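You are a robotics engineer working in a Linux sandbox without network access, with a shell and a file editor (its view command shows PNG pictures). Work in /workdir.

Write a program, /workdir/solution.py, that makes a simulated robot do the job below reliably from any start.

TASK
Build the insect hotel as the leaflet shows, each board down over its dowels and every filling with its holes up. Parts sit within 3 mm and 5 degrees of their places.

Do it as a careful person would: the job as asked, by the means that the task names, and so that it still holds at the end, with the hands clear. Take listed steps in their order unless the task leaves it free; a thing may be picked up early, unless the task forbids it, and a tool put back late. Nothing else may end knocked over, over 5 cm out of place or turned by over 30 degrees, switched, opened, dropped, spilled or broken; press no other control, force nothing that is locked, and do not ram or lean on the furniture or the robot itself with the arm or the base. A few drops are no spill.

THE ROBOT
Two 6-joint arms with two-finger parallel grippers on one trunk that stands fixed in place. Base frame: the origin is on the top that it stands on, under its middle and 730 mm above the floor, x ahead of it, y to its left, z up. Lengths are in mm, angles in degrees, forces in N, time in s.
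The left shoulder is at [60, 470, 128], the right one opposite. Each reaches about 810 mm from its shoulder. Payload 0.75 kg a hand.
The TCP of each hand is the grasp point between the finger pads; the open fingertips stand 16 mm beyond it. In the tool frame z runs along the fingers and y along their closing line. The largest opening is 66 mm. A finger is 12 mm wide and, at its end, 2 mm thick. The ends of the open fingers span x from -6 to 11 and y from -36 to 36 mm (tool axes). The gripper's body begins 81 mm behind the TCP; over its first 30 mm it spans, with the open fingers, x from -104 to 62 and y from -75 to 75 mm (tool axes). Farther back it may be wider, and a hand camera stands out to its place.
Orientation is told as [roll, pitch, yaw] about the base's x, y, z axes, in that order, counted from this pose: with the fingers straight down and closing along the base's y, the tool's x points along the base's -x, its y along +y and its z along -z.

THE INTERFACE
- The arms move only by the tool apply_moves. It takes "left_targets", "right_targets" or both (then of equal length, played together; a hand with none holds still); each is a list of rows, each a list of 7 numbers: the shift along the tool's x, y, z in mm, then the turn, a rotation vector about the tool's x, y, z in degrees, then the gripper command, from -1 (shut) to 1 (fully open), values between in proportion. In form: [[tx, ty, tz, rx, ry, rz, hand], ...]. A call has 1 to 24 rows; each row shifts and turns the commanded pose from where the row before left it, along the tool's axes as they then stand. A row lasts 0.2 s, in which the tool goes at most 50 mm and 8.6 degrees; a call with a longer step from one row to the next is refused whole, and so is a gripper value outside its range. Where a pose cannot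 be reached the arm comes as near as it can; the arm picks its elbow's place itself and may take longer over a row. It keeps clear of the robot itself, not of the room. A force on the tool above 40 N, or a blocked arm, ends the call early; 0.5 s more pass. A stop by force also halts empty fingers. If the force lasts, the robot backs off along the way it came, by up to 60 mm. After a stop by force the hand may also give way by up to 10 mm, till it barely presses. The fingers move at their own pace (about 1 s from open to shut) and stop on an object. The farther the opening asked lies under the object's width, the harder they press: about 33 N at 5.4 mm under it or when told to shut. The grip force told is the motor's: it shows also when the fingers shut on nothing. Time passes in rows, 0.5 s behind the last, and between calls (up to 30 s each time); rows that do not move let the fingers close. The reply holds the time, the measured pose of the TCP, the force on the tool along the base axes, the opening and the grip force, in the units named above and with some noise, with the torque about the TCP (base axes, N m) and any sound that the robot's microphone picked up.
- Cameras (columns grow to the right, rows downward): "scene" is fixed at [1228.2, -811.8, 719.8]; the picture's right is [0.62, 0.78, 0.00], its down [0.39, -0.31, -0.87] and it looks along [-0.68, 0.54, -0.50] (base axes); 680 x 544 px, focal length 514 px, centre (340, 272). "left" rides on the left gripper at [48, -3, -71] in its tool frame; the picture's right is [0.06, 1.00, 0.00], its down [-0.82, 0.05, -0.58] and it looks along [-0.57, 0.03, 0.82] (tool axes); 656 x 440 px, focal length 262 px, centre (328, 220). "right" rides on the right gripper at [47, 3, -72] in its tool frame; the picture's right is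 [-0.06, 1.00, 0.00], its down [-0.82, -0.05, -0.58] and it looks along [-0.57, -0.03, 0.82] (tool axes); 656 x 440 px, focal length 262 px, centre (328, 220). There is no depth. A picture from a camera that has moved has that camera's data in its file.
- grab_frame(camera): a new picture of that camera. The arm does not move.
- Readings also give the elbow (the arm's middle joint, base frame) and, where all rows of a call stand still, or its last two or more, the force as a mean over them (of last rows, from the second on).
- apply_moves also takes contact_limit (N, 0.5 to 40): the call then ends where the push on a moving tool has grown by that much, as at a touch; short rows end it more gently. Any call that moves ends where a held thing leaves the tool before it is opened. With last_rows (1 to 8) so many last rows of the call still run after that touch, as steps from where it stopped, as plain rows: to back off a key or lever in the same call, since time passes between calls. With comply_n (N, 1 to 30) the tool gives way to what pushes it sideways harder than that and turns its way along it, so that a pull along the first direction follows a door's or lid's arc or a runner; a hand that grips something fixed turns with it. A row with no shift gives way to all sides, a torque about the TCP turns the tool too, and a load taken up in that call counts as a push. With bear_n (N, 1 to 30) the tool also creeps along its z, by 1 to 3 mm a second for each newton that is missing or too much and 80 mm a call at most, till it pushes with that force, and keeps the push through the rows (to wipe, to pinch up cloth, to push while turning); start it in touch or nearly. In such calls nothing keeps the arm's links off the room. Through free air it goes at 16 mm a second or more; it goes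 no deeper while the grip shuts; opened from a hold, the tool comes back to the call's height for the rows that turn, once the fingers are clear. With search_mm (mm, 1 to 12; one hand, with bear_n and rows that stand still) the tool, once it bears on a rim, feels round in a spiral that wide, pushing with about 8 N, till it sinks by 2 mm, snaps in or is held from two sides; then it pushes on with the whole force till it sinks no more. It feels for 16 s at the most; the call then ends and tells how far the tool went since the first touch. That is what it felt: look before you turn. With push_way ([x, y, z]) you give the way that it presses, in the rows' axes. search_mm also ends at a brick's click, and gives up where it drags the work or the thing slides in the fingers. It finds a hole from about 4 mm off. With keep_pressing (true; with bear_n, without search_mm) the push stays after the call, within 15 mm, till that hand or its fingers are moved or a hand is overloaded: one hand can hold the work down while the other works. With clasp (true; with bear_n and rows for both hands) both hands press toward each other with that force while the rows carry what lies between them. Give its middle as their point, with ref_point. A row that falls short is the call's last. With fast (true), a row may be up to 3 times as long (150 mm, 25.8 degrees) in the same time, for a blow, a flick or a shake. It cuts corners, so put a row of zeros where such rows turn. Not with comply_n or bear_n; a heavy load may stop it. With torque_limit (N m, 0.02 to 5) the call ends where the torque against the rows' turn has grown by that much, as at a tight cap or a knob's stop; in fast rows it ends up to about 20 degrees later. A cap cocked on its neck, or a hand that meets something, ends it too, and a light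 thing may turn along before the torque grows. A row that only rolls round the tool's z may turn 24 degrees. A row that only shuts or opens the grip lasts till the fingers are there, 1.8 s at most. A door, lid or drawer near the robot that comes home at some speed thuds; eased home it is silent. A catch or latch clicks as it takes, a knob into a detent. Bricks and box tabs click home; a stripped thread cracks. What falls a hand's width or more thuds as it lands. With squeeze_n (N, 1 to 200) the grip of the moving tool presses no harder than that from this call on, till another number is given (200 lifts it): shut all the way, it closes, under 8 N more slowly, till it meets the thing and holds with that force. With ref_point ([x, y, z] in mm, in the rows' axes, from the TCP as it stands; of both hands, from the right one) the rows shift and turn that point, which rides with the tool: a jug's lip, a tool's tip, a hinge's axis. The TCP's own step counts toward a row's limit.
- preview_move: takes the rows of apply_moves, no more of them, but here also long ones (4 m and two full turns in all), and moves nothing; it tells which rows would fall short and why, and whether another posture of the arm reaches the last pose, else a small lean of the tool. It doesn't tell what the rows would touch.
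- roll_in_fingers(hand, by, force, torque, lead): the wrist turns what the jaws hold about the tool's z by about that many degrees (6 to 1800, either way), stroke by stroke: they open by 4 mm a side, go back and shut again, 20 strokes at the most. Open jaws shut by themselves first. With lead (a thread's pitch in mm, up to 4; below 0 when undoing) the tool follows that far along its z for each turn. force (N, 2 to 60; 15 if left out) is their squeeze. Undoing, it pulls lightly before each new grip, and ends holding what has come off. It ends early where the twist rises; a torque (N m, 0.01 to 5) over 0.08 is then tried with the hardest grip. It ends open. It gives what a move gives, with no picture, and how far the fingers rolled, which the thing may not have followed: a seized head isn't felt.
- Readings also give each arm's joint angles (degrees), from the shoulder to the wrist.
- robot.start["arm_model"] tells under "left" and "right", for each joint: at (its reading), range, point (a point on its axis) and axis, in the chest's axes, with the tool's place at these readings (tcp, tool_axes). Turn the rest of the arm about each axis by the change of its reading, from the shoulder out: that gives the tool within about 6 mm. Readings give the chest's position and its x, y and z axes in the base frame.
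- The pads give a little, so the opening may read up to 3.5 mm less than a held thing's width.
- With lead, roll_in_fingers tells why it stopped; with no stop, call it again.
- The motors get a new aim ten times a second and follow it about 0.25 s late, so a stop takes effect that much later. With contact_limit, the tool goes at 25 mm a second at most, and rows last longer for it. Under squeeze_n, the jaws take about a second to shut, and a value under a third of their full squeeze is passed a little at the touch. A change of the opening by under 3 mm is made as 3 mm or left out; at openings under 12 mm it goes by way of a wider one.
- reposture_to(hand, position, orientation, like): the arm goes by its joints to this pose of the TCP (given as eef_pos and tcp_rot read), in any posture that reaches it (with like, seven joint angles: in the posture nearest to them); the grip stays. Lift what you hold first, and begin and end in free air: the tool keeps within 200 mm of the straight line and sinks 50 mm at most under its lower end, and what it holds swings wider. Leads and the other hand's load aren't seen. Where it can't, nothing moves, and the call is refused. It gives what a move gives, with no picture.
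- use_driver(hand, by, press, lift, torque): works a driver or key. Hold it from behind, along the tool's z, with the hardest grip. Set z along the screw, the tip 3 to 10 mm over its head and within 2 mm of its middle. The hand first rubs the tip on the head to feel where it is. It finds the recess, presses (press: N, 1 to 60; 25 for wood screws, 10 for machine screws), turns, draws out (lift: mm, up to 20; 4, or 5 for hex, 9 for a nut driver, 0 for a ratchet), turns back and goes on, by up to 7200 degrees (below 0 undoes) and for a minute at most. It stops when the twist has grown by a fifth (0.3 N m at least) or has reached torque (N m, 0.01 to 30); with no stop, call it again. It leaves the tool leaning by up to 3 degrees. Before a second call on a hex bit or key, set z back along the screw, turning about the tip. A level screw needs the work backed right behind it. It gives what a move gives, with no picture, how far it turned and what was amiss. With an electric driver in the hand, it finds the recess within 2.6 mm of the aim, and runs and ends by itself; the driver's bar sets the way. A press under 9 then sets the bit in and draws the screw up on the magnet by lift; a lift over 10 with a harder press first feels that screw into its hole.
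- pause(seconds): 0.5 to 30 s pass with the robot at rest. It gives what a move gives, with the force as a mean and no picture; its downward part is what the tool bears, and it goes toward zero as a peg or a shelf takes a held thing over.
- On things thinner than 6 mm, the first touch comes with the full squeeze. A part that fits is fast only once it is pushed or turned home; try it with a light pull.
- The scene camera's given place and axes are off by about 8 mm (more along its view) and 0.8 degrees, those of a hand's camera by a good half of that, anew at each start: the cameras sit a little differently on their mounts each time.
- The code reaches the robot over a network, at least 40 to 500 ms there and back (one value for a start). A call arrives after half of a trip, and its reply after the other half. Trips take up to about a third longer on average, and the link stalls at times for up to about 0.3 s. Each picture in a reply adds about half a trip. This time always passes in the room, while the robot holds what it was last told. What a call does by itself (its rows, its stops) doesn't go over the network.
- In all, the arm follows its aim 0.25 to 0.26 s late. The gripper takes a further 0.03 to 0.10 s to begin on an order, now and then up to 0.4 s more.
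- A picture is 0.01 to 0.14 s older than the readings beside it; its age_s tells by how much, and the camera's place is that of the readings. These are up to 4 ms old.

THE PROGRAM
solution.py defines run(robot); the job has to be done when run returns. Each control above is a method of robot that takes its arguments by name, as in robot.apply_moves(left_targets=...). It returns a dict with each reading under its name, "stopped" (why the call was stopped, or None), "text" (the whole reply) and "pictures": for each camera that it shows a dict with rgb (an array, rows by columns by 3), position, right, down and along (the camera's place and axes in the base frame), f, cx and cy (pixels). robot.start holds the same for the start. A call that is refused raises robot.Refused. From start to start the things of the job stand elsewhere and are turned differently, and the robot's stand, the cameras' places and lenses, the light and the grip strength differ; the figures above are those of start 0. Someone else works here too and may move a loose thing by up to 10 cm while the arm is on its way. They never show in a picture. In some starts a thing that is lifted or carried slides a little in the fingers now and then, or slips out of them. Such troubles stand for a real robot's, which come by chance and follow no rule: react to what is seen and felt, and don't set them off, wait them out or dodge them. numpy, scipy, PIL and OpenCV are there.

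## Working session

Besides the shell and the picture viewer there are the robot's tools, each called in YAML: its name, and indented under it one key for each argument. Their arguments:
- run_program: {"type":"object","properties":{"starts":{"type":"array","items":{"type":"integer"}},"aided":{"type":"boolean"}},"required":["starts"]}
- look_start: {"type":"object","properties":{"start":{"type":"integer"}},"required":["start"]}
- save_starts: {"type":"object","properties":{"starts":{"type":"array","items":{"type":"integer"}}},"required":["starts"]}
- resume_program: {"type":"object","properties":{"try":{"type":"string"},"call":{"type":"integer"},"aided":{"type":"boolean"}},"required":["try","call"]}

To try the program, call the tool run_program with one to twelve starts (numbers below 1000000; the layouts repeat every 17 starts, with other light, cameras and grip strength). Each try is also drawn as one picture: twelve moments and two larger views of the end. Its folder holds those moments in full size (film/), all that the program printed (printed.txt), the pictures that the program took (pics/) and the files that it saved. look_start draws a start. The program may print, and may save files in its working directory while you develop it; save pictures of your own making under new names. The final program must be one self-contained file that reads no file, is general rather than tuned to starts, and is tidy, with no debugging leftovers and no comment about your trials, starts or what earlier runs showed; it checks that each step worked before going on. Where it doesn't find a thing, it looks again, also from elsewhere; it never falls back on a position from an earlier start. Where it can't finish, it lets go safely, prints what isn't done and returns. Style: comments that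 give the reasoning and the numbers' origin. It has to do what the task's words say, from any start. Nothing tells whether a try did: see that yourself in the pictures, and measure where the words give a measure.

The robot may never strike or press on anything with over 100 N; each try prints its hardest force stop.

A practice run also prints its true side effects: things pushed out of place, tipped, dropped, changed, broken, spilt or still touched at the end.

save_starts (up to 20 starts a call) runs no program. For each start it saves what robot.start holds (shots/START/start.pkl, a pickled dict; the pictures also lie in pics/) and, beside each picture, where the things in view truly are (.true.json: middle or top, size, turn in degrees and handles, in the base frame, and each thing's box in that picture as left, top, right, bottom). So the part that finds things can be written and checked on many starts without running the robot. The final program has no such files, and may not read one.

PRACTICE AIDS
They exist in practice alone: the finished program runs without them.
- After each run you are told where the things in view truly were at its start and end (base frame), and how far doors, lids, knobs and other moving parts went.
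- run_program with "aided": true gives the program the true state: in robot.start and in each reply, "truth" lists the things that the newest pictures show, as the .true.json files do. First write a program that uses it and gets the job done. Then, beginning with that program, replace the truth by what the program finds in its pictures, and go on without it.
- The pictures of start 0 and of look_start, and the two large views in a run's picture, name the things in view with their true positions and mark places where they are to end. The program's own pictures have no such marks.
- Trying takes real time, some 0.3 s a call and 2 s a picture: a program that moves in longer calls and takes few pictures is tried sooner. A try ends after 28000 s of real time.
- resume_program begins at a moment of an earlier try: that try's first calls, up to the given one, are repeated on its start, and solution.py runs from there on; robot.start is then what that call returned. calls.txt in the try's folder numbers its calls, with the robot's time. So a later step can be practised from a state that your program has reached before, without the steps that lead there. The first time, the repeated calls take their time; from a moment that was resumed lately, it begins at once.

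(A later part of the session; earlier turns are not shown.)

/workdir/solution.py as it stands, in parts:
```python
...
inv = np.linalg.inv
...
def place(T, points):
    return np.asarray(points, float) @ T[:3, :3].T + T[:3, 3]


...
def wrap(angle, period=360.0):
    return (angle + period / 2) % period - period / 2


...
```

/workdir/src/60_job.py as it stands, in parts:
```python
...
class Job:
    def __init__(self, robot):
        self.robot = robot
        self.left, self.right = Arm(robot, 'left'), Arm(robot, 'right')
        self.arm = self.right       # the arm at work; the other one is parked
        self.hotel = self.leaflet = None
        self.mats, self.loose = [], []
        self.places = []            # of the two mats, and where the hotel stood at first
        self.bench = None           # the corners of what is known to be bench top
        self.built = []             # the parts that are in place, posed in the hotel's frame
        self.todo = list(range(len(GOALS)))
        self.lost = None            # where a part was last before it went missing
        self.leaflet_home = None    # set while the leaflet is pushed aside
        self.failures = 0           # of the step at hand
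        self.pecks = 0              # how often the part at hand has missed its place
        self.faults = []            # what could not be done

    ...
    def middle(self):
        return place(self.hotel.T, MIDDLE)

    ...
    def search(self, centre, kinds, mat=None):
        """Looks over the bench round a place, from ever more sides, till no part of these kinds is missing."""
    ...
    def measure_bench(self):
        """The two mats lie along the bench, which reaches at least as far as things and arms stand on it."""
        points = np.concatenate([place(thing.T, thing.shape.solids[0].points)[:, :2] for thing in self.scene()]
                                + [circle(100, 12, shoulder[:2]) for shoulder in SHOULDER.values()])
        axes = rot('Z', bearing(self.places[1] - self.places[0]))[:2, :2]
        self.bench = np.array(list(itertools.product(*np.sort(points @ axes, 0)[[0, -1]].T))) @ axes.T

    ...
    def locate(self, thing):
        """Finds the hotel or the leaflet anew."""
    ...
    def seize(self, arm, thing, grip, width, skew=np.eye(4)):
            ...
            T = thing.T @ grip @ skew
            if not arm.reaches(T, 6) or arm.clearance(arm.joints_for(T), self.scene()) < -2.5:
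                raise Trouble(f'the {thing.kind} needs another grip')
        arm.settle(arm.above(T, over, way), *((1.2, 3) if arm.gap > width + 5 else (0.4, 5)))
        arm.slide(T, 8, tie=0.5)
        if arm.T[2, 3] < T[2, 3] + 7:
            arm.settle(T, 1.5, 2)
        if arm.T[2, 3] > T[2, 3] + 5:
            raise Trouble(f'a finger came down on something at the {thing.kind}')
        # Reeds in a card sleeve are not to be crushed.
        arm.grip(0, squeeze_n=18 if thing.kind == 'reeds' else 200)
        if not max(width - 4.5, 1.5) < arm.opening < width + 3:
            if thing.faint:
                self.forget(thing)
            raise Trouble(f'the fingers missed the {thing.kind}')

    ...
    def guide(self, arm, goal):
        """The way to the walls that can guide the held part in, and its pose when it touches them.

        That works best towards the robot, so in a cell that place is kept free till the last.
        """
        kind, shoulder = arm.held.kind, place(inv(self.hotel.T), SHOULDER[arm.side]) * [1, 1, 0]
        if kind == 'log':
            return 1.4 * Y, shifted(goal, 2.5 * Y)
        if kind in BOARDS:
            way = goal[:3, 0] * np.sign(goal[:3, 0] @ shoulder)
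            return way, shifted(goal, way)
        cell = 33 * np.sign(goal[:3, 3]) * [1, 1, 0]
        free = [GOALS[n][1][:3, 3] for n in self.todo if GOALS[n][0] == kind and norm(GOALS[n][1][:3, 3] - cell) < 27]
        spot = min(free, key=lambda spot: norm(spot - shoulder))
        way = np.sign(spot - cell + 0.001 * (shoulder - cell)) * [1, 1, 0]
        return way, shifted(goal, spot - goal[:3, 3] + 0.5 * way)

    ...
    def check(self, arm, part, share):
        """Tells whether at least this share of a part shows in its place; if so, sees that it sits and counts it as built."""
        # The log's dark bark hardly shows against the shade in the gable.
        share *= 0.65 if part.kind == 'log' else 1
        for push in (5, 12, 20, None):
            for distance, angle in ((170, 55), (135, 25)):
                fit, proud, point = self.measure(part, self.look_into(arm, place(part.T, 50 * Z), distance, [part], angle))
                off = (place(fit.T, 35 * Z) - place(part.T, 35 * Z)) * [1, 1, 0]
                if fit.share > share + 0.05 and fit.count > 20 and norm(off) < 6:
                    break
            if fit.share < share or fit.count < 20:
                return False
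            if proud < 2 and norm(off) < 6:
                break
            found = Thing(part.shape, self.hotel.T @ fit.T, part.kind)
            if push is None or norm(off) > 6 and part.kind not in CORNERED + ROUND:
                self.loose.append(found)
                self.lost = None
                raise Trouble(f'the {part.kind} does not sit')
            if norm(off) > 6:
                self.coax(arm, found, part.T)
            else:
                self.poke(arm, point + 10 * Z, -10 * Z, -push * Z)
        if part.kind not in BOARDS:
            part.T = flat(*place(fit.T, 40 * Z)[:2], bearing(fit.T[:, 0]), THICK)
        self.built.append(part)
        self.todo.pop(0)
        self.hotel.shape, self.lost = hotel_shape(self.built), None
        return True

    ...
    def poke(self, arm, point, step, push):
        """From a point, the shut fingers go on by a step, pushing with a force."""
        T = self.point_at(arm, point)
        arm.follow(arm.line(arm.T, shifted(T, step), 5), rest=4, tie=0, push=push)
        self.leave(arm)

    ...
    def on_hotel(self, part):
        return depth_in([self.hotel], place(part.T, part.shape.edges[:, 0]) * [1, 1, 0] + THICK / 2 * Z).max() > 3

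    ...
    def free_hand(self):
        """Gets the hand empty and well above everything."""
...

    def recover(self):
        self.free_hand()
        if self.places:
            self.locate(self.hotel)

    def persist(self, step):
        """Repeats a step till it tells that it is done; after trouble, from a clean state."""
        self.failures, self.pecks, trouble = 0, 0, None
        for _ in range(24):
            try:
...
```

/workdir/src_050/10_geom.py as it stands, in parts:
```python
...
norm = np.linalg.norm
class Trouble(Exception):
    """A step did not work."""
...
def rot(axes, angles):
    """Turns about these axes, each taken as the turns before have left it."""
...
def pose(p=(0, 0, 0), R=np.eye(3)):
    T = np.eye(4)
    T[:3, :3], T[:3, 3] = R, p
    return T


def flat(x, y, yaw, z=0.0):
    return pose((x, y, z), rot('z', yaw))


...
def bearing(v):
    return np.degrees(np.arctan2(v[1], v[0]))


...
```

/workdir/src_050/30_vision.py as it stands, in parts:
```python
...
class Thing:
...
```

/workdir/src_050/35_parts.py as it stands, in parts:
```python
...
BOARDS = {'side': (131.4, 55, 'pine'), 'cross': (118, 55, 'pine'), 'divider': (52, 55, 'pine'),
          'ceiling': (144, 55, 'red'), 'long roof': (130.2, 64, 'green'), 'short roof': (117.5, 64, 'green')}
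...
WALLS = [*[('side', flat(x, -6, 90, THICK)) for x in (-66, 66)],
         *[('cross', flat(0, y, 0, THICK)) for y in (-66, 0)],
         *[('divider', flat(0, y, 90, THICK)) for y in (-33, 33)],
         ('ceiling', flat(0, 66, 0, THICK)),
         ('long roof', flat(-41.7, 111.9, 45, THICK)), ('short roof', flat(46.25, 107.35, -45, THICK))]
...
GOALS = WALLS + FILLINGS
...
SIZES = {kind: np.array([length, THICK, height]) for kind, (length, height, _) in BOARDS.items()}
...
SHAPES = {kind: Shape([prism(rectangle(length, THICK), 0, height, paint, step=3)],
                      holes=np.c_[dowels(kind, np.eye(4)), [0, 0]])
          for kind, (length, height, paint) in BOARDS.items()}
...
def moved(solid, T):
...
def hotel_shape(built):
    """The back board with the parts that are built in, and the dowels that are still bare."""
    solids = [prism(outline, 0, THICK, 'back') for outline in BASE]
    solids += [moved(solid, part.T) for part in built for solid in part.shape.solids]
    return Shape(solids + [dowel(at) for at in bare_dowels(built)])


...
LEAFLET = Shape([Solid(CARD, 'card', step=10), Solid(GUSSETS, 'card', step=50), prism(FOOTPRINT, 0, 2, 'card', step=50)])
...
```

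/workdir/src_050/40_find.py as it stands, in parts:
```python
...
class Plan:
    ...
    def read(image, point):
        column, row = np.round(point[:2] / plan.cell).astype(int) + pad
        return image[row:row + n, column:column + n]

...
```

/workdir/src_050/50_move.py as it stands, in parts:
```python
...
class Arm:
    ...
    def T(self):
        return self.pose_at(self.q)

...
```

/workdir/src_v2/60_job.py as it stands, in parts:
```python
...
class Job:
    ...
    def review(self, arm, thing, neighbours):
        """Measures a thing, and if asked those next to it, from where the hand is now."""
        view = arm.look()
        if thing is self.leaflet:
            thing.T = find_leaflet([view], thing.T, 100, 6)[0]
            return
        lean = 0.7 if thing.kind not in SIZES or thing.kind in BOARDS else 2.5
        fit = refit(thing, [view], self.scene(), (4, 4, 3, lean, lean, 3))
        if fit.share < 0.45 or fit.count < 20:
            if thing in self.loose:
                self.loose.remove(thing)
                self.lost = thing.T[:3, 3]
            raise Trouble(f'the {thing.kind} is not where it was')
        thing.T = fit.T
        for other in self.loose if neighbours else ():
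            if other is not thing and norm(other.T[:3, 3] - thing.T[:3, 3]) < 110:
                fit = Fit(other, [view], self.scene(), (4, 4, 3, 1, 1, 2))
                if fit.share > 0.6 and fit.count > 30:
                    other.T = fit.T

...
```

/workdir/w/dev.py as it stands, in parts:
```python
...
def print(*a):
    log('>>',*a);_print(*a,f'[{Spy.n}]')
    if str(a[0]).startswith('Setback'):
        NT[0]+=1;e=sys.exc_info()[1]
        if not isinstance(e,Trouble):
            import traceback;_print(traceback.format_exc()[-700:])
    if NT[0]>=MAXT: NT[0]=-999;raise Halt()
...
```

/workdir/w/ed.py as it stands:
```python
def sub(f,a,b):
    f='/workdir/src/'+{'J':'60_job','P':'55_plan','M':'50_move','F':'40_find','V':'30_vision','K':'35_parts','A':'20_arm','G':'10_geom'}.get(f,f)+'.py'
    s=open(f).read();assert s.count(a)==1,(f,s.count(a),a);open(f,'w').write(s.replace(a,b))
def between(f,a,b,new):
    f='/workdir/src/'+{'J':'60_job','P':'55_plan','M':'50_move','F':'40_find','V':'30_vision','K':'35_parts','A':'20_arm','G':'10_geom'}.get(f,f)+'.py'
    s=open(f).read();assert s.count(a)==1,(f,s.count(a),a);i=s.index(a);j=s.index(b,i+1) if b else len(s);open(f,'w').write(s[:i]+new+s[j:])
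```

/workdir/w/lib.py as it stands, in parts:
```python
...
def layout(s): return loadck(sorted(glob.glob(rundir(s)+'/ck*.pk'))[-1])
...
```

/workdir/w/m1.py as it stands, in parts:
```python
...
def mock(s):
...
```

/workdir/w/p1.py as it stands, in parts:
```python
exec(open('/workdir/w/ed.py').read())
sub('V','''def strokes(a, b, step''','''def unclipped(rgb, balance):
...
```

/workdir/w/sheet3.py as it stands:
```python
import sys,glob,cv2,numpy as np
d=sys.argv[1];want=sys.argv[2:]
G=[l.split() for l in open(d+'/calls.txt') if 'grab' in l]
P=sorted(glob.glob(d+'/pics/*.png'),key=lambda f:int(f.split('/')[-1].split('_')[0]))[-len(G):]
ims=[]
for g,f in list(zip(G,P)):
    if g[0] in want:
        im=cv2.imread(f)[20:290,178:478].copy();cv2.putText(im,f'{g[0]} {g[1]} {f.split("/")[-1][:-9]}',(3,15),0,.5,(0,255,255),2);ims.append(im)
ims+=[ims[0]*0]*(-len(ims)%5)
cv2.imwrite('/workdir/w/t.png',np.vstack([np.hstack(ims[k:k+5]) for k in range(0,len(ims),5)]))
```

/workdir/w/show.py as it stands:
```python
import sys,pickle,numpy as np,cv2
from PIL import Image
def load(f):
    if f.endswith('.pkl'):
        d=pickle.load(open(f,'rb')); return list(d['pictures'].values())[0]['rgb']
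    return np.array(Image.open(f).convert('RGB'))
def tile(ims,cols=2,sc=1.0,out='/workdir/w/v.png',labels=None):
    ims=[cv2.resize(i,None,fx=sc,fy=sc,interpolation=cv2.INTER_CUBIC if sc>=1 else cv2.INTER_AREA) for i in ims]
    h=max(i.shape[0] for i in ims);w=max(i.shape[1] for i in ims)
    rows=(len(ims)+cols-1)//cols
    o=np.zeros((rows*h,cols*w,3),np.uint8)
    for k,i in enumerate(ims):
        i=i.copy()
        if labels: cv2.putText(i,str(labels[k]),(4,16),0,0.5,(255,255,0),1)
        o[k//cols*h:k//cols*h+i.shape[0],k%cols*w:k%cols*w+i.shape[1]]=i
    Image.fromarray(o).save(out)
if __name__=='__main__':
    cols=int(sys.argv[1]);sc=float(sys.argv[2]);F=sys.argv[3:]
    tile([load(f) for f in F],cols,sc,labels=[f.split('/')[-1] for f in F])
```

View /workdir/w/t.png

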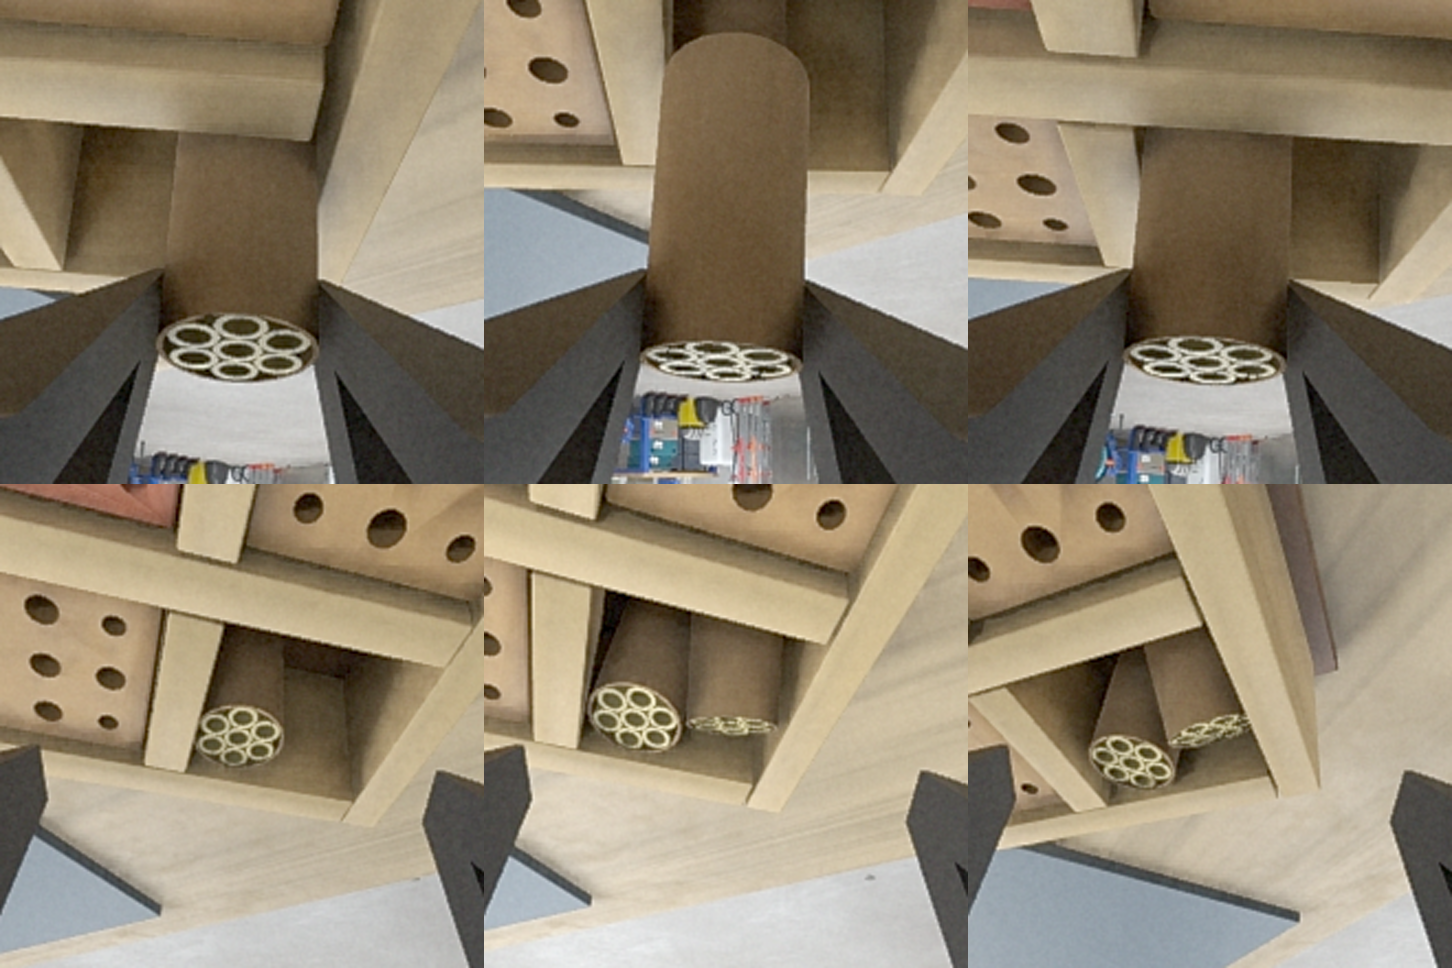

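```bash
cd /workdir; sed -n '/    # --- Dragging/,/    def advance/p' src/60_job.py
```

```text
    # --- Dragging ---

    def drag(self, thing, path, handles):
        """Drags a thing along as much of a path as one grip allows; tells whether that was all of it."""
        def roomy(arm, T):
            poses = T, arm.above(T, 45, way_out(T))
            return all(arm.clearance(arm.joints_for(T), self.scene(thing), 43) > 10 for T in poses)

        holds, widths, costs = map(np.array, zip(*handles))
        costs = costs + self.jitter(len(costs))
        options, best = [], (np.inf,)
        for arm in (self.left, self.right):
            strain = arm.strain(path[:, None] @ holds, -1)
            for h, length in enumerate(np.isfinite(strain).cumprod(0).sum(0)):
                if length > 1:
                    options.append((costs[h] + strain[:length, h].max() - 30 * length, length, h, arm))
        for cost, length, h, arm in sorted(options, key=lambda option: option[0])[:150]:
            for clear in range(length + 1) if cost < best[0] else ():
                if clear == length or not roomy(arm, path[clear] @ holds[h]):
                    if clear > 1:
                        best = min(best, (cost + 30 * (length - clear), clear, h, arm), key=lambda option: option[0])
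                    break
        if len(best) == 1:
            raise Trouble(f'the {thing.kind} has no handle within reach')
        _, length, h, arm = best
        self.seize(arm, thing, holds[h], widths[h])
        hold, lead, opening = inv(thing.T) @ arm.T, np.zeros(6), arm.opening
        # The arm is soft, so it is led further by what it lags; it bears down a little, so as to lift nothing.
        for first in [*range(1, length, 2), length - 1]:
            poses = [shifted(T, (thing.T - path[0])[2, 3] * Z - Z) @ hold for T in path[first:min(first + 2, length)]]
            arm.follow([arm.joints_for(twisted(T, lead)) for T in poses], tie=0)
            lag = twist_to(arm.T, poses[-1])
            lead = np.clip(lead + 0.6 * lag * [1, 1, 0, 0, 0, 1], -30, 30)
            # A thing that twists in the fingers changes their opening; it is then taken anew.
            if abs(arm.opening - opening) > 1.2 or norm(lag[:2]) > 25:
                length = 0
                break
        end = arm.T @ inv(hold)
        thing.T = flat(*end[:2, 3], bearing(end[:, 0]), thing.T[2, 3])
        self.let_go(arm)
        arm.rise(70, way_out(arm.T))
        self.locate(thing)
        return length == len(path)

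    def route(self, thing, bound, exact=None):
        """The path to the pose that costs least, the way there included; None if it does not pay to move.

        bound gives a least cost for many poses at once, and exact the true cost of one.
        """
        others = self.scene(thing)
        if thing is self.hotel and self.leaflet_home is not None:
            others.append(Thing(LEAFLET, self.leaflet_home))
        outline, centre = (BASE_OUTLINE, MIDDLE) if thing is self.hotel else (np.array(FOOTPRINT), np.array([-95, 0, 0]))
        # Two round dowels carry little torque, so turning is left till there is a wall to hold.
        turning = 14 if self.built else 350
        poses, costs, before = Floor(place(thing.T, centre), self.bench, others, 45).routes(thing.T, outline, turning)
        ends = np.isfinite(costs)
        here = np.flatnonzero(ends & (before < 0))[0]
        totals = np.full(len(costs), np.inf)
        totals[ends] = costs[ends] + bound(poses[ends])
        best = (costs[here] + exact(poses[here]) if exact else totals[here]) - 120, here
        marks = poses[:, :2] @ np.c_[outline[:2], (0, 0), (1, 1)].T
        for count in range(400):
            end = totals.argmin()
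            # The search goes on for longer while no pose has served at all.
            if totals[end] >= best[0] - 30 or count > 60 and best[0] < STUCK:
                break
            best = min(best, (costs[end] + exact(poses[end]) if exact else totals[end], end))
            totals[norm(marks - marks[end], axis=1).sum(1) < 45] = np.inf
        path = [best[1]]
        while before[path[-1]] >= 0:
            path.append(before[path[-1]])
        if len(path) == 1:
            return None
        # The grid's steps are smoothed by a running mean.
        steps = np.c_[poses[path[::-1], :2] @ np.r_[centre, 1], np.unwrap(bearing(poses[path[::-1], :, 0].T), period=360)]
        steps[1:-1] = (steps[:-2] + steps[1:-1] + steps[2:]) / 3
        return np.array([flat(*step, thing.T[2, 3]) @ pose(-centre) for step in steps])

    def hotel_route(self, arm):
        """Where to drag the hotel so that this arm can put in as many as may be of the next parts."""
        numbers = [n for n in self.todo if (n < len(WALLS)) == (self.todo[0] < len(WALLS))]
        shoulder, things = SHOULDER[arm.side] * [1, 1, 0], self.scene(self.hotel)

        def total(costs):
            stuck = np.maximum.accumulate(np.isinf(costs))
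            return np.where(stuck, 250, 4 * costs).sum(0) + 2 * STUCK * stuck[0]

        def farther(poses):
            """A drag ends up to 12 mm short."""
            poses = poses.copy()
            poses[..., :3, 3] += 12 * unit(poses[..., :3, 3] - shoulder)
            return poses

        def bound(poses):
            # Only the distance from the shoulder and the turn against that direction matter.
            away = poses[:, :3, 3] - shoulder
            polar = np.c_[norm(away, axis=1) / 8, wrap(bearing(poses[:, :, 0].T) - bearing(away.T)) / 7.5].round()
            _, first, index = np.unique(polar, axis=0, return_index=True, return_inverse=True)
            costs = []
            for n in numbers:
                kind, goal = GOALS[n]
                fit = fitting_grips(n)
                strain = put_strain(arm, kind, farther(poses[first])[:, None] @ goal @ GRIPS[kind].T[fit])
                costs.append((strain + GRIPS[kind].cost[fit]).min(1))
            return total(np.array(costs))[index.ravel()]

        def exact(T):
            # It also ends some degrees off, which the place has to allow for.
            ends = [farther(T), *(twisted(T, np.r_[0, 0, 0, 0, 0, yaw], place(T, MIDDLE)) for yaw in (-6, 6))]
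            return np.mean([total(np.array([(put_costs(arm, n, end, things) + GRIPS[GOALS[n][0]].cost).min() for n in numbers]))
                            for end in ([T] if np.allclose(T, self.hotel.T) else ends)])

        return self.route(self.hotel, bound, exact)

    def bring_hotel(self):
        path = self.hotel_route(self.worker())
        return path is None or self.drag(self.hotel, path, hotel_handles(self.built))

    def leaflet_route(self):
        """Where to push the leaflet if it stands in the way of the left upper arm, which lies low when it reaches far."""
        shoulder = SHOULDER['left'][:2]
        ways = unit([point[:2] - shoulder for point in [self.places[2]] + [part.T[:3, 3] for part in self.loose]])
        arm = np.concatenate([shoulder + reach * ways for reach in range(100, 341, 40)])
        edge = np.array([np.r_[y * Y + 300 * LEAN, 1] for y in range(-210, 211, 35)])

        def room(poses):
            return KDTree(arm).query(np.swapaxes(poses[..., :2, :] @ edge.T, -1, -2))[0].min(-1)

        if room(self.leaflet.T) < 45:
            return self.route(self.leaflet, lambda poses: 30 * np.maximum(95 - room(poses), 0))
        return None

    def clear_leaflet(self):
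        path = self.leaflet_route()
        if path is not None:
            self.leaflet_home = self.leaflet.T if self.leaflet_home is None else self.leaflet_home
            self.drag(self.leaflet, path, leaflet_handles())
        return path is None

    def return_leaflet(self):
        def astray(poses):
            corners = np.c_[FOOTPRINT, np.zeros(4), np.ones(4)].T
            return norm((poses - self.leaflet_home)[..., :2, :] @ corners, axis=-2).max(-1)

        if self.leaflet_home is None or astray(self.leaflet.T) < 28:
            self.leaflet_home = None
            return True
        path = self.route(self.leaflet, lambda poses: 30 * astray(poses))
        if path is None:
            raise Trouble('the way back is barred for the leaflet')
        self.drag(self.leaflet, path, leaflet_handles())
        return False

    # --- The steps ---

    def jitter(self, count):
        """After a failure the costs are shaken, so that the next try goes another way."""
        return np.random.default_rng(self.failures).uniform(0, 8 * self.failures, count)

    def worker(self):
        """The boards stand on the robot's right, the fillings on its left."""
        return self.right if len(self.built) < len(WALLS) else self.left

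    def planner(self, arm, part, goal, at_goal, *without):
        return Planner(arm, part, goal, at_goal, self.rests(arm, part), self.scene(part, *without), self.jitter)

    def next_move(self, arm):
        """The best move towards the next goal, or None if the part has only been stirred."""
        n = self.todo[0]
        kind, goal = GOALS[n]
        if self.failures % 4 == 3 or np.isinf(put_costs(arm, n, self.hotel.T, self.scene(self.hotel))).all():
            self.bring_hotel()
        at_goal = put_costs(arm, n, self.hotel.T, self.scene(self.hotel))
        if np.isinf(at_goal).all():
            raise Trouble(f'the place of the {kind} is out of reach')
        parts = [part for part in self.loose if part.kind == kind]
        # One that is stuck in the hotel has to come out before another goes in.
        parts = [part for part in parts if self.on_hotel(part)] or parts
        at_goal += self.jitter(len(at_goal))
        for part in parts:
            self.ground(part)
        moves = list(filter(None, (self.planner(arm, part, self.hotel.T @ goal, at_goal).first_move() for part in parts)))
        return min(moves, key=lambda move: move.cost) if moves else self.make_way(parts[self.failures % len(parts)])

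    def ground(self, part):
        """Lifts a part that seems to be sunk into its mat or the bench, where the fingers would find no room."""
        points = place(part.T, part.shape.solids[0].points)
        foot = points[points[:, 2] < points[:, 2].min() + 3]
        sunk = max(-foot[:, 2].min(), depth_in(self.mats, foot).max())
        if 0 < sunk < 5:
            part.T = shifted(part.T, sunk * Z)

    def on_hotel(self, part):
        return depth_in([self.hotel], place(part.T, part.shape.edges[:, 0]) * [1, 1, 0] + THICK / 2 * Z).max() > 3

    def stands_by(self, part, goal):
        """Tells whether a filling has dropped upright into the cell that it shares, near this place."""
        T = inv(self.hotel.T @ goal) @ part.T
        square = part.kind in ROUND or abs(T[0, 0]) > 0.9
        return part.kind in CORNERED and square and T[2, 2] > 0.98 and norm(T[:3, 3]) < 21

    def move_aside(self, part, *without):
        """A move by either arm that puts a part down somewhere else, as if these things were not there; or None."""
        anyhow = np.zeros(len(GRIPS[part.kind].T))
        arms = sorted((self.left, self.right), key=lambda arm: arm is not self.worker())
        moves = (self.planner(arm, part, np.eye(4), anyhow, *without).cheapest(part.T, 1) for arm in arms)
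        return next(filter(None, moves), None)

    def make_way(self, part):
        """For a part that is hard to get at, a move of it or of a neighbour that hinders. Failing that, it is stirred."""
        self.failures += 1
        move = self.move_aside(part)
        near = sorted(self.loose, key=lambda other: norm(other.T[:3, 3] - part.T[:3, 3]))[5:0:-1]
        if not move and self.move_aside(part, *near):
            for other in near:
                rest = [thing for thing in near if thing is not other]
                near = rest if self.move_aside(part, *rest) else near
            move = next(filter(None, map(self.move_aside, near)), None)
        return move or self.stir(part)

    def stir(self, part):
        """Draws a part some way towards free room and easy reach, with the shut fingertips on top of it."""
        centre = place(part.T, part.shape.solids[0].centre)
        arm = min(self.left, self.right, key=lambda arm: norm(centre - SHOULDER[arm.side]))
        others = [thing for thing in self.scene(part) if thing.kind != 'mat']
        steps = np.pad(circle(50, 16), ((0, 0), (0, 1)))
        costs = self.jitter(16) + 0.5 * abs(norm(centre + steps - SHOULDER[arm.side], axis=1) - 430)
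        for share in (0.2, 0.6, 1):
            costs += [max(overlap(Thing(part.shape, shifted(part.T, share * step)), o) for o in others) for step in steps]
        step = steps[costs.argmin()]
        self.use(arm)
        if self.confirm(arm, part):
            line = place(part.T, part.shape.solids[0].centre) + np.outer(range(80), Z)
            self.poke(arm, line[depth_in([part], line) < 0][0], step - 2 * Z, unit(step) - 4 * Z)
        self.forget(part)

    def advance(self):
```

```bash
cd /workdir; awk '$2>1215 && $2<1400 && /grab/' runs/050_start528/calls.txt | awk '{printf "%s:%d ",$1,$2}'; python3 w/sheet3.py runs/050_start528 735 737 745 747 756 758 767 769 778 780
```

```text
629:1225 631:1227 638:1242 640:1251 642:1253 649:1268 651:1277 653:1279 660:1294 662:1303 664:1305 671:1320 673:1331 675:1333 682:1349 684:1358 686:1360 691:1371 693:1379 695:1381 700:1392 
```

View /workdir/w/t.png

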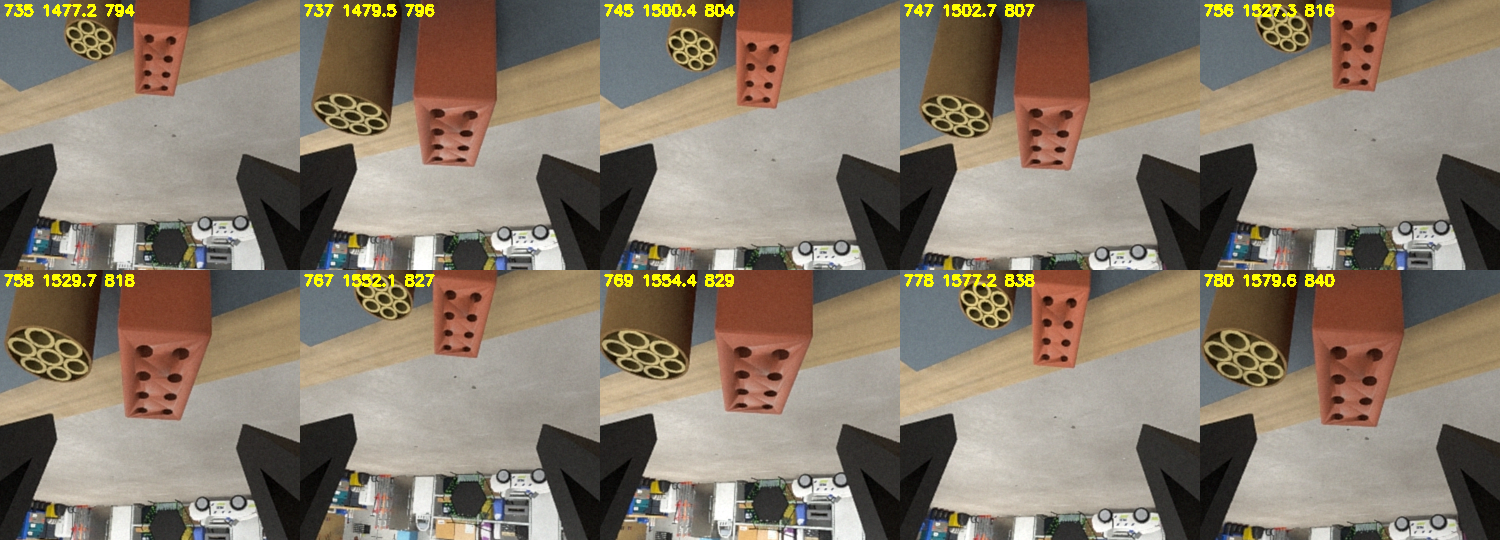

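```bash
cd /workdir; cat > /tmp/ed5.py <<'EOF'
exec(open('/workdir/w/ed.py').read())
sub('J',"""        spot = min(free, key=lambda spot: norm(spot - shoulder))
""","""        if len(free) < 4:
            # Once a bundle is in the cell, there is no way past it from one corner to the opposite one.
            free = [spot for spot in free if norm(spot - goal[:3, 3]) < 30]
        spot = min(free, key=lambda spot: norm(spot - shoulder))
""")
sub('J',"""            raise Trouble(f'a finger came down on something at the {thing.kind}')
""","""            self.lost = thing.T[:3, 3]
            raise Trouble(f'a finger came down on something at the {thing.kind}')
""")
sub('J',"# where a part was last before it went missing","# where to look again: a part went missing there, or one was in the way")
sub('J',"""    def recover(self):
        self.free_hand()
        if self.places:
            self.locate(self.hotel)
""","""    def recover(self):
        spot = self.arm.T[:3, 3] * [1, 1, 0]
        self.free_hand()
        if self.places:
            self.locate(self.hotel)
        if self.bench is not None and self.failures % 4 == 3:
            # What keeps going wrong may be due to a part that someone has moved.
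            self.search(spot, SIZES)
""")
sub('J',"""                self.poke(arm, point + 10 * Z, -10 * Z, -push * Z)
""","""                self.poke(arm, point + 10 * Z, -10 * Z, -(min(push, 8) if part.kind == 'reeds' else push) * Z)
""")
EOF
python3 /tmp/ed5.py; cat w/mall.sh; sed -n 1,60p w/mock.py 2>/dev/null | cut -c1-220; grep -n "def survey" -A42 src/40_find.py | cut -c1-150
```

```text
export OMP_NUM_THREADS=1 OPENBLAS_NUM_THREADS=1; cd /workdir; (python3 w/m1.py 0 1 2 3 4 6 7 8 > /tmp/a.txt 2>&1 & python3 w/m1.py 9 10 11 12 13 14 15 16 > /tmp/b.txt 2>&1; wait); cat /tmp/a.txt /tmp/b.txt
268:def survey(views, wanted, known, centre, span, stances=STANCES):
269-    """Finds up to wanted[kind] parts of each kind that are not among the known things."""
270-    plan, maps, guesses = Plan(centre, span, 2), {}, []
271-    mats = [thing for thing in known if thing.kind == 'mat']
272-    solid = [thing for thing in known if thing.kind != 'mat']
273-    for stance in stances:
274-        for ground in (0, MAT) if wanted.get(stance.kind) else ():
275-            key = tuple(stance.tint), ground + stance.height
276-            if key not in maps:
277-                maps[key] = evidence(plan, views, stance, ground)
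278-            for score, x, y, yaw in spot(plan, maps[key], stance, 24):
279-                on_mat = depth_in(mats, [(x, y, MAT / 2)])[0] > 0 or depth_in(mats, place(
280-                    flat(x, y, yaw), np.c_[stance.outline, [MAT / 2] * len(stance.outline)])).mean() > 0
281-                if not mats or on_mat == (ground > 0):
282-                    T = flat(x, y, yaw, ground)
283-                    guesses.append((score, stance, T, Thing(SHAPES[stance.kind], T @ stance.rests[0])))
284-    guesses = [g for g in sorted(guesses, key=lambda g: -g[0]) if all(overlap(g[3], thing) < 6 for thing in solid)]
285-    found, patience = [], 30
286-    while guesses and patience:
287-        # The best guess competes with those that would take its place.
288-        first = guesses[0]
289-        rivals = [g for g in guesses if g[0] > 0.5 * first[0] and overlap(g[3], first[3]) > 4][:5]
290-        guesses = [g for g in guesses[1:] if all(g is not rival for rival in rivals)]
291-        options = [readings(stance, T, views, found + known) for _, stance, T, _ in rivals]
292-        options = [r for r in options if r.good and r.foot < MAT + 10 and all(overlap(r.thing, o) < 2.5 for o in found + solid)]
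293-        if options:
294-            # Where the pictures leave it open, a part is taken to stand upright.
295-            reading = max(options, key=lambda r: r.worth + 0.15 * r.count * r.thing.T[2, 2])
296-            found.append(reading.thing)
297-            guesses = [g for g in guesses if overlap(g[3], reading.thing) < 4]
298-        patience -= not options
299-        if all(sum(thing.kind == kind for thing in found) >= n for kind, n in wanted.items()):
300-            break
301-    return found
302-
303-
304-def find_leaflet(views, guess, span, swing):
305-    """The pose, so near to a guess, at which the leaflet's outline has white inside and wood outside; and its score."""
306-    rims = []
307-    for way, depth in ((LEAN, 300), (-X, 190)):
308-        rims += [(y * Y + h * way, way * np.sign(1 - 2 * bool(h))) for y in np.linspace(-190, 190, 8) for h in (0, depth)]
309-        rims += [(y * Y + h * way, -np.sign(y) * Y) for y in (-210, 210) for h in np.arange(20, depth, 45)]
310-    points, inward = np.swapaxes(rims, 0, 1)
```

```bash
cd /workdir; cat > /tmp/ed6.py <<'EOF'
exec(open('/workdir/w/ed.py').read())
sub('J',"""            self.lost = thing.T[:3, 3]
            raise Trouble(f'a finger""","""            if not self.on_hotel(thing):
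                self.lost = thing.T[:3, 3]
            raise Trouble(f'a finger""")
sub('J',"""        if self.bench is not None and self.failures % 4 == 3:
            # What keeps going wrong may be due to a part that someone has moved.""","""        if self.bench is not None and self.failures % 4 == 3 and norm(spot - self.middle()) > 150:
            # What keeps going wrong among the loose parts may be due to one that someone has moved.""")
EOF
python3 /tmp/ed6.py; cat w/m1.py | cut -c1-260
```

```text
# offline planning mock
exec(open('/workdir/w/lib.py').read())
def fresh(s):
    job=layout(s);job.arm=job.right;job.lost=job.leaflet_home=None;job.failures=0;job.todo=list(range(18));job.leaflet.shape=LEAFLET;job.leaflet.T=flat(*job.leaflet.T[:2,3],bearing(job.leaflet.T[:,0]));job.hotel.shape=BARE
    V=runviews(rundir(s),job);job.mats=[find_mat([V[n] for n in V if job.n[k]<n<=job.n[k+1]],job.places[k],(RACK,TRAY)[k]) for k in (0,1)]
    job.loose=[t for t in job.loose if t.kind not in BOARDS or t.T[2,2]>.9]
    for t in job.loose:
        t.shape=SHAPES[t.kind]
        if t.T[2,2]<-.9: t.T=t.T@pose(50*Z,rot('X',180))
    if job.missing(['cross']):
        roof=[t for t in job.loose if t.kind=='short roof'][0];job.loose.append(Thing(SHAPES['cross'],shifted(roof.T,42*roof.T[:3,1]*np.sign(roof.T[0,1])),'cross'))
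    if job.missing(['side']):
        roof=[t for t in job.loose if t.kind=='long roof'][0];job.loose.append(Thing(SHAPES['side'],shifted(roof.T,-42*roof.T[:3,1]*np.sign(roof.T[0,1])),'side'))
    job.places.append(job.middle());job.measure_bench()
    return job
class Stop(Exception): pass
def mock(s):
    job=fresh(s);out=[];extra=[];t0=time.time();im0=job.hotel.T.copy(),job.leaflet.T.copy();loose0=[Thing(t.shape,t.T,t.kind) for t in job.loose]
    def seize(arm,thing,grip,width):
        import inspect;L=inspect.currentframe().f_back.f_locals;path=L['path'][:L['length']];thing.T=path[-1]
        out.append(f"<{thing.kind[0].upper()}{arm.side[0]} {L['length']}/{len(L['path'])} t{np.degrees(np.arccos(-grip[2,2])):.0f} w{width:.0f}>")
        extra.append((place(thing.T,np.pad(BASE_OUTLINE if thing is job.hotel else FOOTPRINT,((0,0),(0,1)))),(255,0,0) if len(job.built)<9 else (0,140,0)));raise Stop(L['length']==len(L['path']))
    job.seize=seize;drag=job.drag
    def d(*a):
        try: drag(*a)
        except Stop as e: return e.args[0]
    job.drag=d
    def take(arm,part,g,k):
        job.loose.remove(part);job.p=part;G=GRIPS[part.kind];out.append(f"{part.kind[:2]}{np.degrees(np.arccos(-(part.T@G.T[g])[2,2])):.0f}"+(f"/{SKEWS[k]}" if k else ''))
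    def insert(arm,goal): job.p.T=goal;job.built.append(job.p);job.todo.pop(0);job.hotel.shape=hotel_shape(job.built)
    def set_down(arm,T): job.p.T=T;job.loose.append(job.p);out[-1]+='~'
    def find(kind): job.p=Thing(SHAPES[kind],None,kind);insert(None,GOALS[job.todo[0]][1]);out.append('(none)');raise Stop()
    job.take,job.insert,job.set_down,job.find=take,insert,set_down,find
    stage=-1
    try:
      for _ in range(40):
        n=len(job.built)
        if n==len(GOALS): break
        try:
            if n in (0,1,9) and stage<n:
                stage=n
                while n==9 and not job.clear_leaflet(): pass
                while not job.bring_hotel(): pass
            job.advance()
        except Stop: pass
        except Trouble as e:
            out.append('!!'+str(e));k=GOALS[n][0];job.p=[t for t in job.loose if t.kind==k][0];job.loose.remove(job.p);insert(None,GOALS[n][1])
      while not job.return_leaflet(): pass
    except Trouble as e: out.append('!!'+str(e))
    print(s,round(time.time()-t0),' '.join(out),flush=True)
    job.hotel.T,job.leaflet.T=im0;job.hotel.shape=BARE;job.loose=loose0
    cv2.imwrite(f'/tmp/m{s}.png',topdown(job,extra+[(job.bench[[0,1,3,2]],(200,0,200))])[...,::-1])
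if __name__=='__main__':
    for s in map(int,sys.argv[1:]): mock(s)
```

```bash
cd /workdir; export OMP_NUM_THREADS=1 OPENBLAS_NUM_THREADS=1; cat > w/m9.py <<'EOF'
src=open('/workdir/w/m1.py').read();exec(src[:src.index("if __name__")])
_fresh=fresh
def fresh(s):
    job=layout(s);job.arm=job.right;job.lost=job.leaflet_home=None;job.failures=0;job.todo=list(range(18));job.leaflet.shape=LEAFLET;job.leaflet.T=flat(*job.leaflet.T[:2,3],bearing(job.leaflet.T[:,0]))
    job.loose=[t for t in job.loose if t.kind not in BOARDS]
    for t in job.loose:
        t.shape=SHAPES[t.kind]
        if t.T[2,2]<-.9: t.T=t.T@pose(50*Z,rot('X',180))
    job.places.append(job.middle());job.measure_bench()
    job.built=[Thing(SHAPES[k],T,k) for k,T in WALLS];job.todo=list(range(9,18));job.hotel.shape=hotel_shape(job.built);job.hotel.T=flat(450,-67,108)
    r=min((t for t in job.loose if t.kind=='reeds'),key=lambda t:norm(t.T[:2,3]-(546,160)))
    b=min((t for t in job.loose if t.kind=='brick'),key=lambda t:norm(t.T[:2,3]-(623,264)))
    r.T=flat(*(b.T[:2,3]+K*np.array((-25,-27))),0,9)
    return job
for K in (1,.85,.75): mock(1)
job=fresh(1);job.hotel.T=flat(499,-4,45);job.left.held=Thing(SHAPES['reeds'],np.eye(4),'reeds')
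for todo in ([13,14,15,16],[15,14,16],[13,14,16],[14,16],[16]):
    for yaw in (40,52):
        job.hotel.T=flat(499,-4,yaw);job.todo=todo+[17];w,T=job.guide(job.left,GOALS[todo[0]][1]);print(todo,yaw,w,T[:2,3]-GOALS[todo[0]][1][:2,3])
print(job.on_hotel(job.hotel),job.on_hotel(job.leaflet))
EOF
timeout 300 python3 w/m9.py
```

```text
1 6 bl33 bl25 br39 br39/21 re30 re31 re43 re20~ re25 lo33
1 5 bl33 bl25 br39 br19/5~ br40 re30 re31 re43 re20~ re25 lo33
1 6 bl33 bl25 br39 br19/5~ br40 re30 re31 re43 re20~ re25 lo33
[13, 14, 15, 16] 40 [-1.  1.  0.] [-0.5 27.5]
[13, 14, 15, 16] 52 [1. 1. 0.] [27.5 27.5]
[15, 14, 16] 40 [1. 1. 0.] [ 0.5 27.5]
[15, 14, 16] 52 [1. 1. 0.] [ 0.5 27.5]
[13, 14, 16] 40 [-1.  1.  0.] [-0.5 27.5]
[13, 14, 16] 52 [-1.  1.  0.] [-0.5 27.5]
[14, 16] 40 [-1.  1.  0.] [-0.5  0.5]
[14, 16] 52 [1. 1. 0.] [27.5  0.5]
[16] 40 [1. 1. 0.] [0.5 0.5]
[16] 52 [1. 1. 0.] [0.5 0.5]
True False
```

```bash
cd /workdir; export OMP_NUM_THREADS=1 OPENBLAS_NUM_THREADS=1; cat > w/meas5.py <<'EOF'
exec(open('/workdir/w/lib.py').read())
K=['side','side','cross','cross','divider','divider','ceiling','long roof','short roof','block','block','brick','brick','reeds','reeds']
for line in open(sys.argv[1]):
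    s,t=line.split(':');A=np.array([r.split() for r in t.split(';')],float);H=flat(*A[0])@pose((0,-44.8,0))
    def miss(x):
        H=flat(*x);return [min((place(inv(H),np.r_[a[:2],0])[:2]-g[:2,3] for k2,g in GOALS if k2==k),key=norm) for k,a in zip(K,A[1:])]
    x=least_squares(lambda x:np.r_[np.ravel(miss(x)[:9]),2*(place(flat(*x),np.array((0,44.8,0)))[:2]-A[0,:2])],[*H[:2,3],A[0,2]]).x
    yaw=[abs(wrap(a[2]-x[2]-bearing(next(g for k2,g in GOALS if k2==k)[:,0]),90)) for k,a in zip(K[:13],A[1:])]
    print(s,norm(miss(x),axis=1).round(1).tolist(),'yaw',round(max(yaw),1))
EOF
cat > w/end050.txt <<'EOF'
523:381 -76 36;464 -79 -54;356 -156 126;445 -166 35;407 -112 36;426 -139 126;388 -85 126;368 -58 36;308 -46 81;382 2 171;398 -159 125;414 -65 36;352 -94 36;368 -114 36;456 -102 0;449 -140 0
524:432 38 124;512 12 -146;437 121 -146;524 100 124;469 63 125;497 82 -145;442 44 -145;414 26 124;400 -34 169;355 40 79;516 54 124;422 71 34;450 9 125;471 24 125;459 111 0;483 127 0
525:419 70 48;412 -13 138;502 85 138;501 -4 47;452 40 48;477 17 137;428 62 138;403 84 48;342 84 93;404 146 3;454 -7 -42;450 87 -42;416 29 48;396 46 -132;498 62 0;500 22 0
526:430 -54 113;502 -95 23;452 27 23;532 -11 113;471 -37 113;502 -24 22;440 -49 23;410 -62 113;384 -118 -22;355 -35 68;427 -19 23;515 -55 -157;464 -75 -67;441 -85 -67;508 -1 0;471 14 0
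527:459 -9 -141;478 72 129;376 -11 -51;389 77 39;431 26 39;452 0 -50;410 52 -51;473 -25 39;534 -34 84;463 -87 -6;426 -21 129;436 73 -51;485 11 -141;469 31 -141;366 31 0;403 27 0
530:426 -59 108;495 -106 18;454 19 18;531 -24 108;469 -46 108;437 -56 18;500 -35 17;406 -66 108;375 -120 -27;352 -36 63;511 -67 108;426 -25 108;459 -83 -72;434 -92 109;474 4 0;508 -13 0
531:383 -30 -125;303 -54 145;379 54 -35;292 34 55;346 -4 55;319 15 145;373 -23 145;400 -42 55;461 -35 100;407 -103 10;338 43 55;354 -50 -125;381 12 -125;403 -3 -125;296 7 0;319 -8 0
534:338 -4 79;400 52 169;376 -78 169;447 -24 79;382 -12 80;415 -18 -12;349 -6 -10;317 0 79;264 -33 124;285 53 34;355 27 169;408 -51 -11;330 -36 -101;356 -40 -100;405 4 0;436 24 0
535:364 -31 78;427 23 168;400 -107 168;473 -54 78;408 -40 78;440 -47 -13;375 -34 -12;343 -27 78;290 -59 123;312 26 33;381 -1 78;433 -80 78;356 -64 -102;382 -68 -102;458 -32 0;438 1 0
EOF
python3 w/meas5.py w/end050.txt; cat w/ends.py | cut -c1-200; python3 w/ends.py 050
cat src/*.py > solution.py; python3 -m py_compile solution.py && echo compiled; awk 'length>130' solution.py; rm -rf src_051; cp -r src src_051; cp solution.py clean_051.py
```

```text
523 [0.2, 0.8, 0.2, 0.4, 0.2, 0.6, 0.8, 0.5, 0.1, 1.3, 1.4, 1.0, 1.8, 0.8, 1.4] yaw 0.5
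524 [0.6, 0.0, 0.4, 0.2, 0.6, 0.5, 0.7, 0.5, 1.0, 1.0, 1.6, 0.9, 1.1, 1.5, 1.7] yaw 0.7
525 [0.4, 0.9, 0.6, 0.4, 0.7, 0.1, 0.5, 0.6, 0.3, 0.6, 0.6, 0.6, 0.7, 0.8, 1.0] yaw 0.8
526 [0.3, 0.6, 0.4, 0.5, 0.2, 0.8, 0.3, 0.1, 0.6, 1.2, 0.8, 2.0, 0.1, 1.3, 0.5] yaw 0.5
527 [0.3, 0.3, 0.1, 0.2, 0.4, 0.6, 0.5, 0.4, 0.5, 0.5, 0.8, 0.9, 0.7, 1.6, 1.7] yaw 0.8
530 [0.1, 0.6, 0.6, 0.8, 0.4, 0.2, 0.1, 0.5, 0.8, 1.1, 1.1, 1.5, 1.1, 1.8, 1.7] yaw 1.3
531 [0.4, 0.6, 0.2, 0.1, 0.2, 0.0, 0.0, 0.7, 0.7, 1.0, 0.1, 0.3, 0.8, 0.9, 0.6] yaw 0.3
534 [0.2, 0.0, 0.1, 0.0, 0.5, 0.6, 0.1, 0.5, 0.2, 0.8, 0.7, 0.3, 1.3, 0.5, 1.3] yaw 1.6
535 [0.0, 0.8, 0.6, 0.5, 0.2, 0.5, 0.2, 0.4, 0.5, 1.2, 0.8, 0.7, 0.8, 1.5, 1.7] yaw 1.4
import sys,glob,cv2,numpy as np
run=sys.argv[1];dirs=sorted(glob.glob(f'/workdir/runs/{run}_start*'));tiles=[]
for d in dirs:
    P=sorted(glob.glob(d+'/pics/*_left.png'),key=lambda f:int(f.split('/')[-1].split('_')[0]))
    # the last picture in which the hotel's green roof and red ceiling are large
    best=None
    for f in P[-22:]:
        im=cv2.imread(f);b,g,r=[im[...,k].astype(float) for k in range(3)]
        green=(g>1.2*r)&(g>1.2*b)&(g>30)
        red=(r>1.9*g)&(r>70)
        if green[20:300,158:498].sum()>900 and red[20:300,158:498].sum()>2500: best=f,im
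    f,im=best or (P[-1],cv2.imread(P[-1]))
    t=cv2.resize(im[20:300,158:498],None,fx=1.4,fy=1.4,interpolation=cv2.INTER_CUBIC);cv2.putText(t,d[-3:]+' '+f.split('/')[-1],(5,18),0,.55,(255,0,255),2);tiles.append(t)
for k in range(0,len(tiles),6):
    T=tiles[k:k+6];T+=[0*T[0]]*(6-len(T));cv2.imwrite(f'/workdir/w/end{k//6}.png',np.vstack([np.hstack(T[:3]),np.hstack(T[3:])]))
compiled
```

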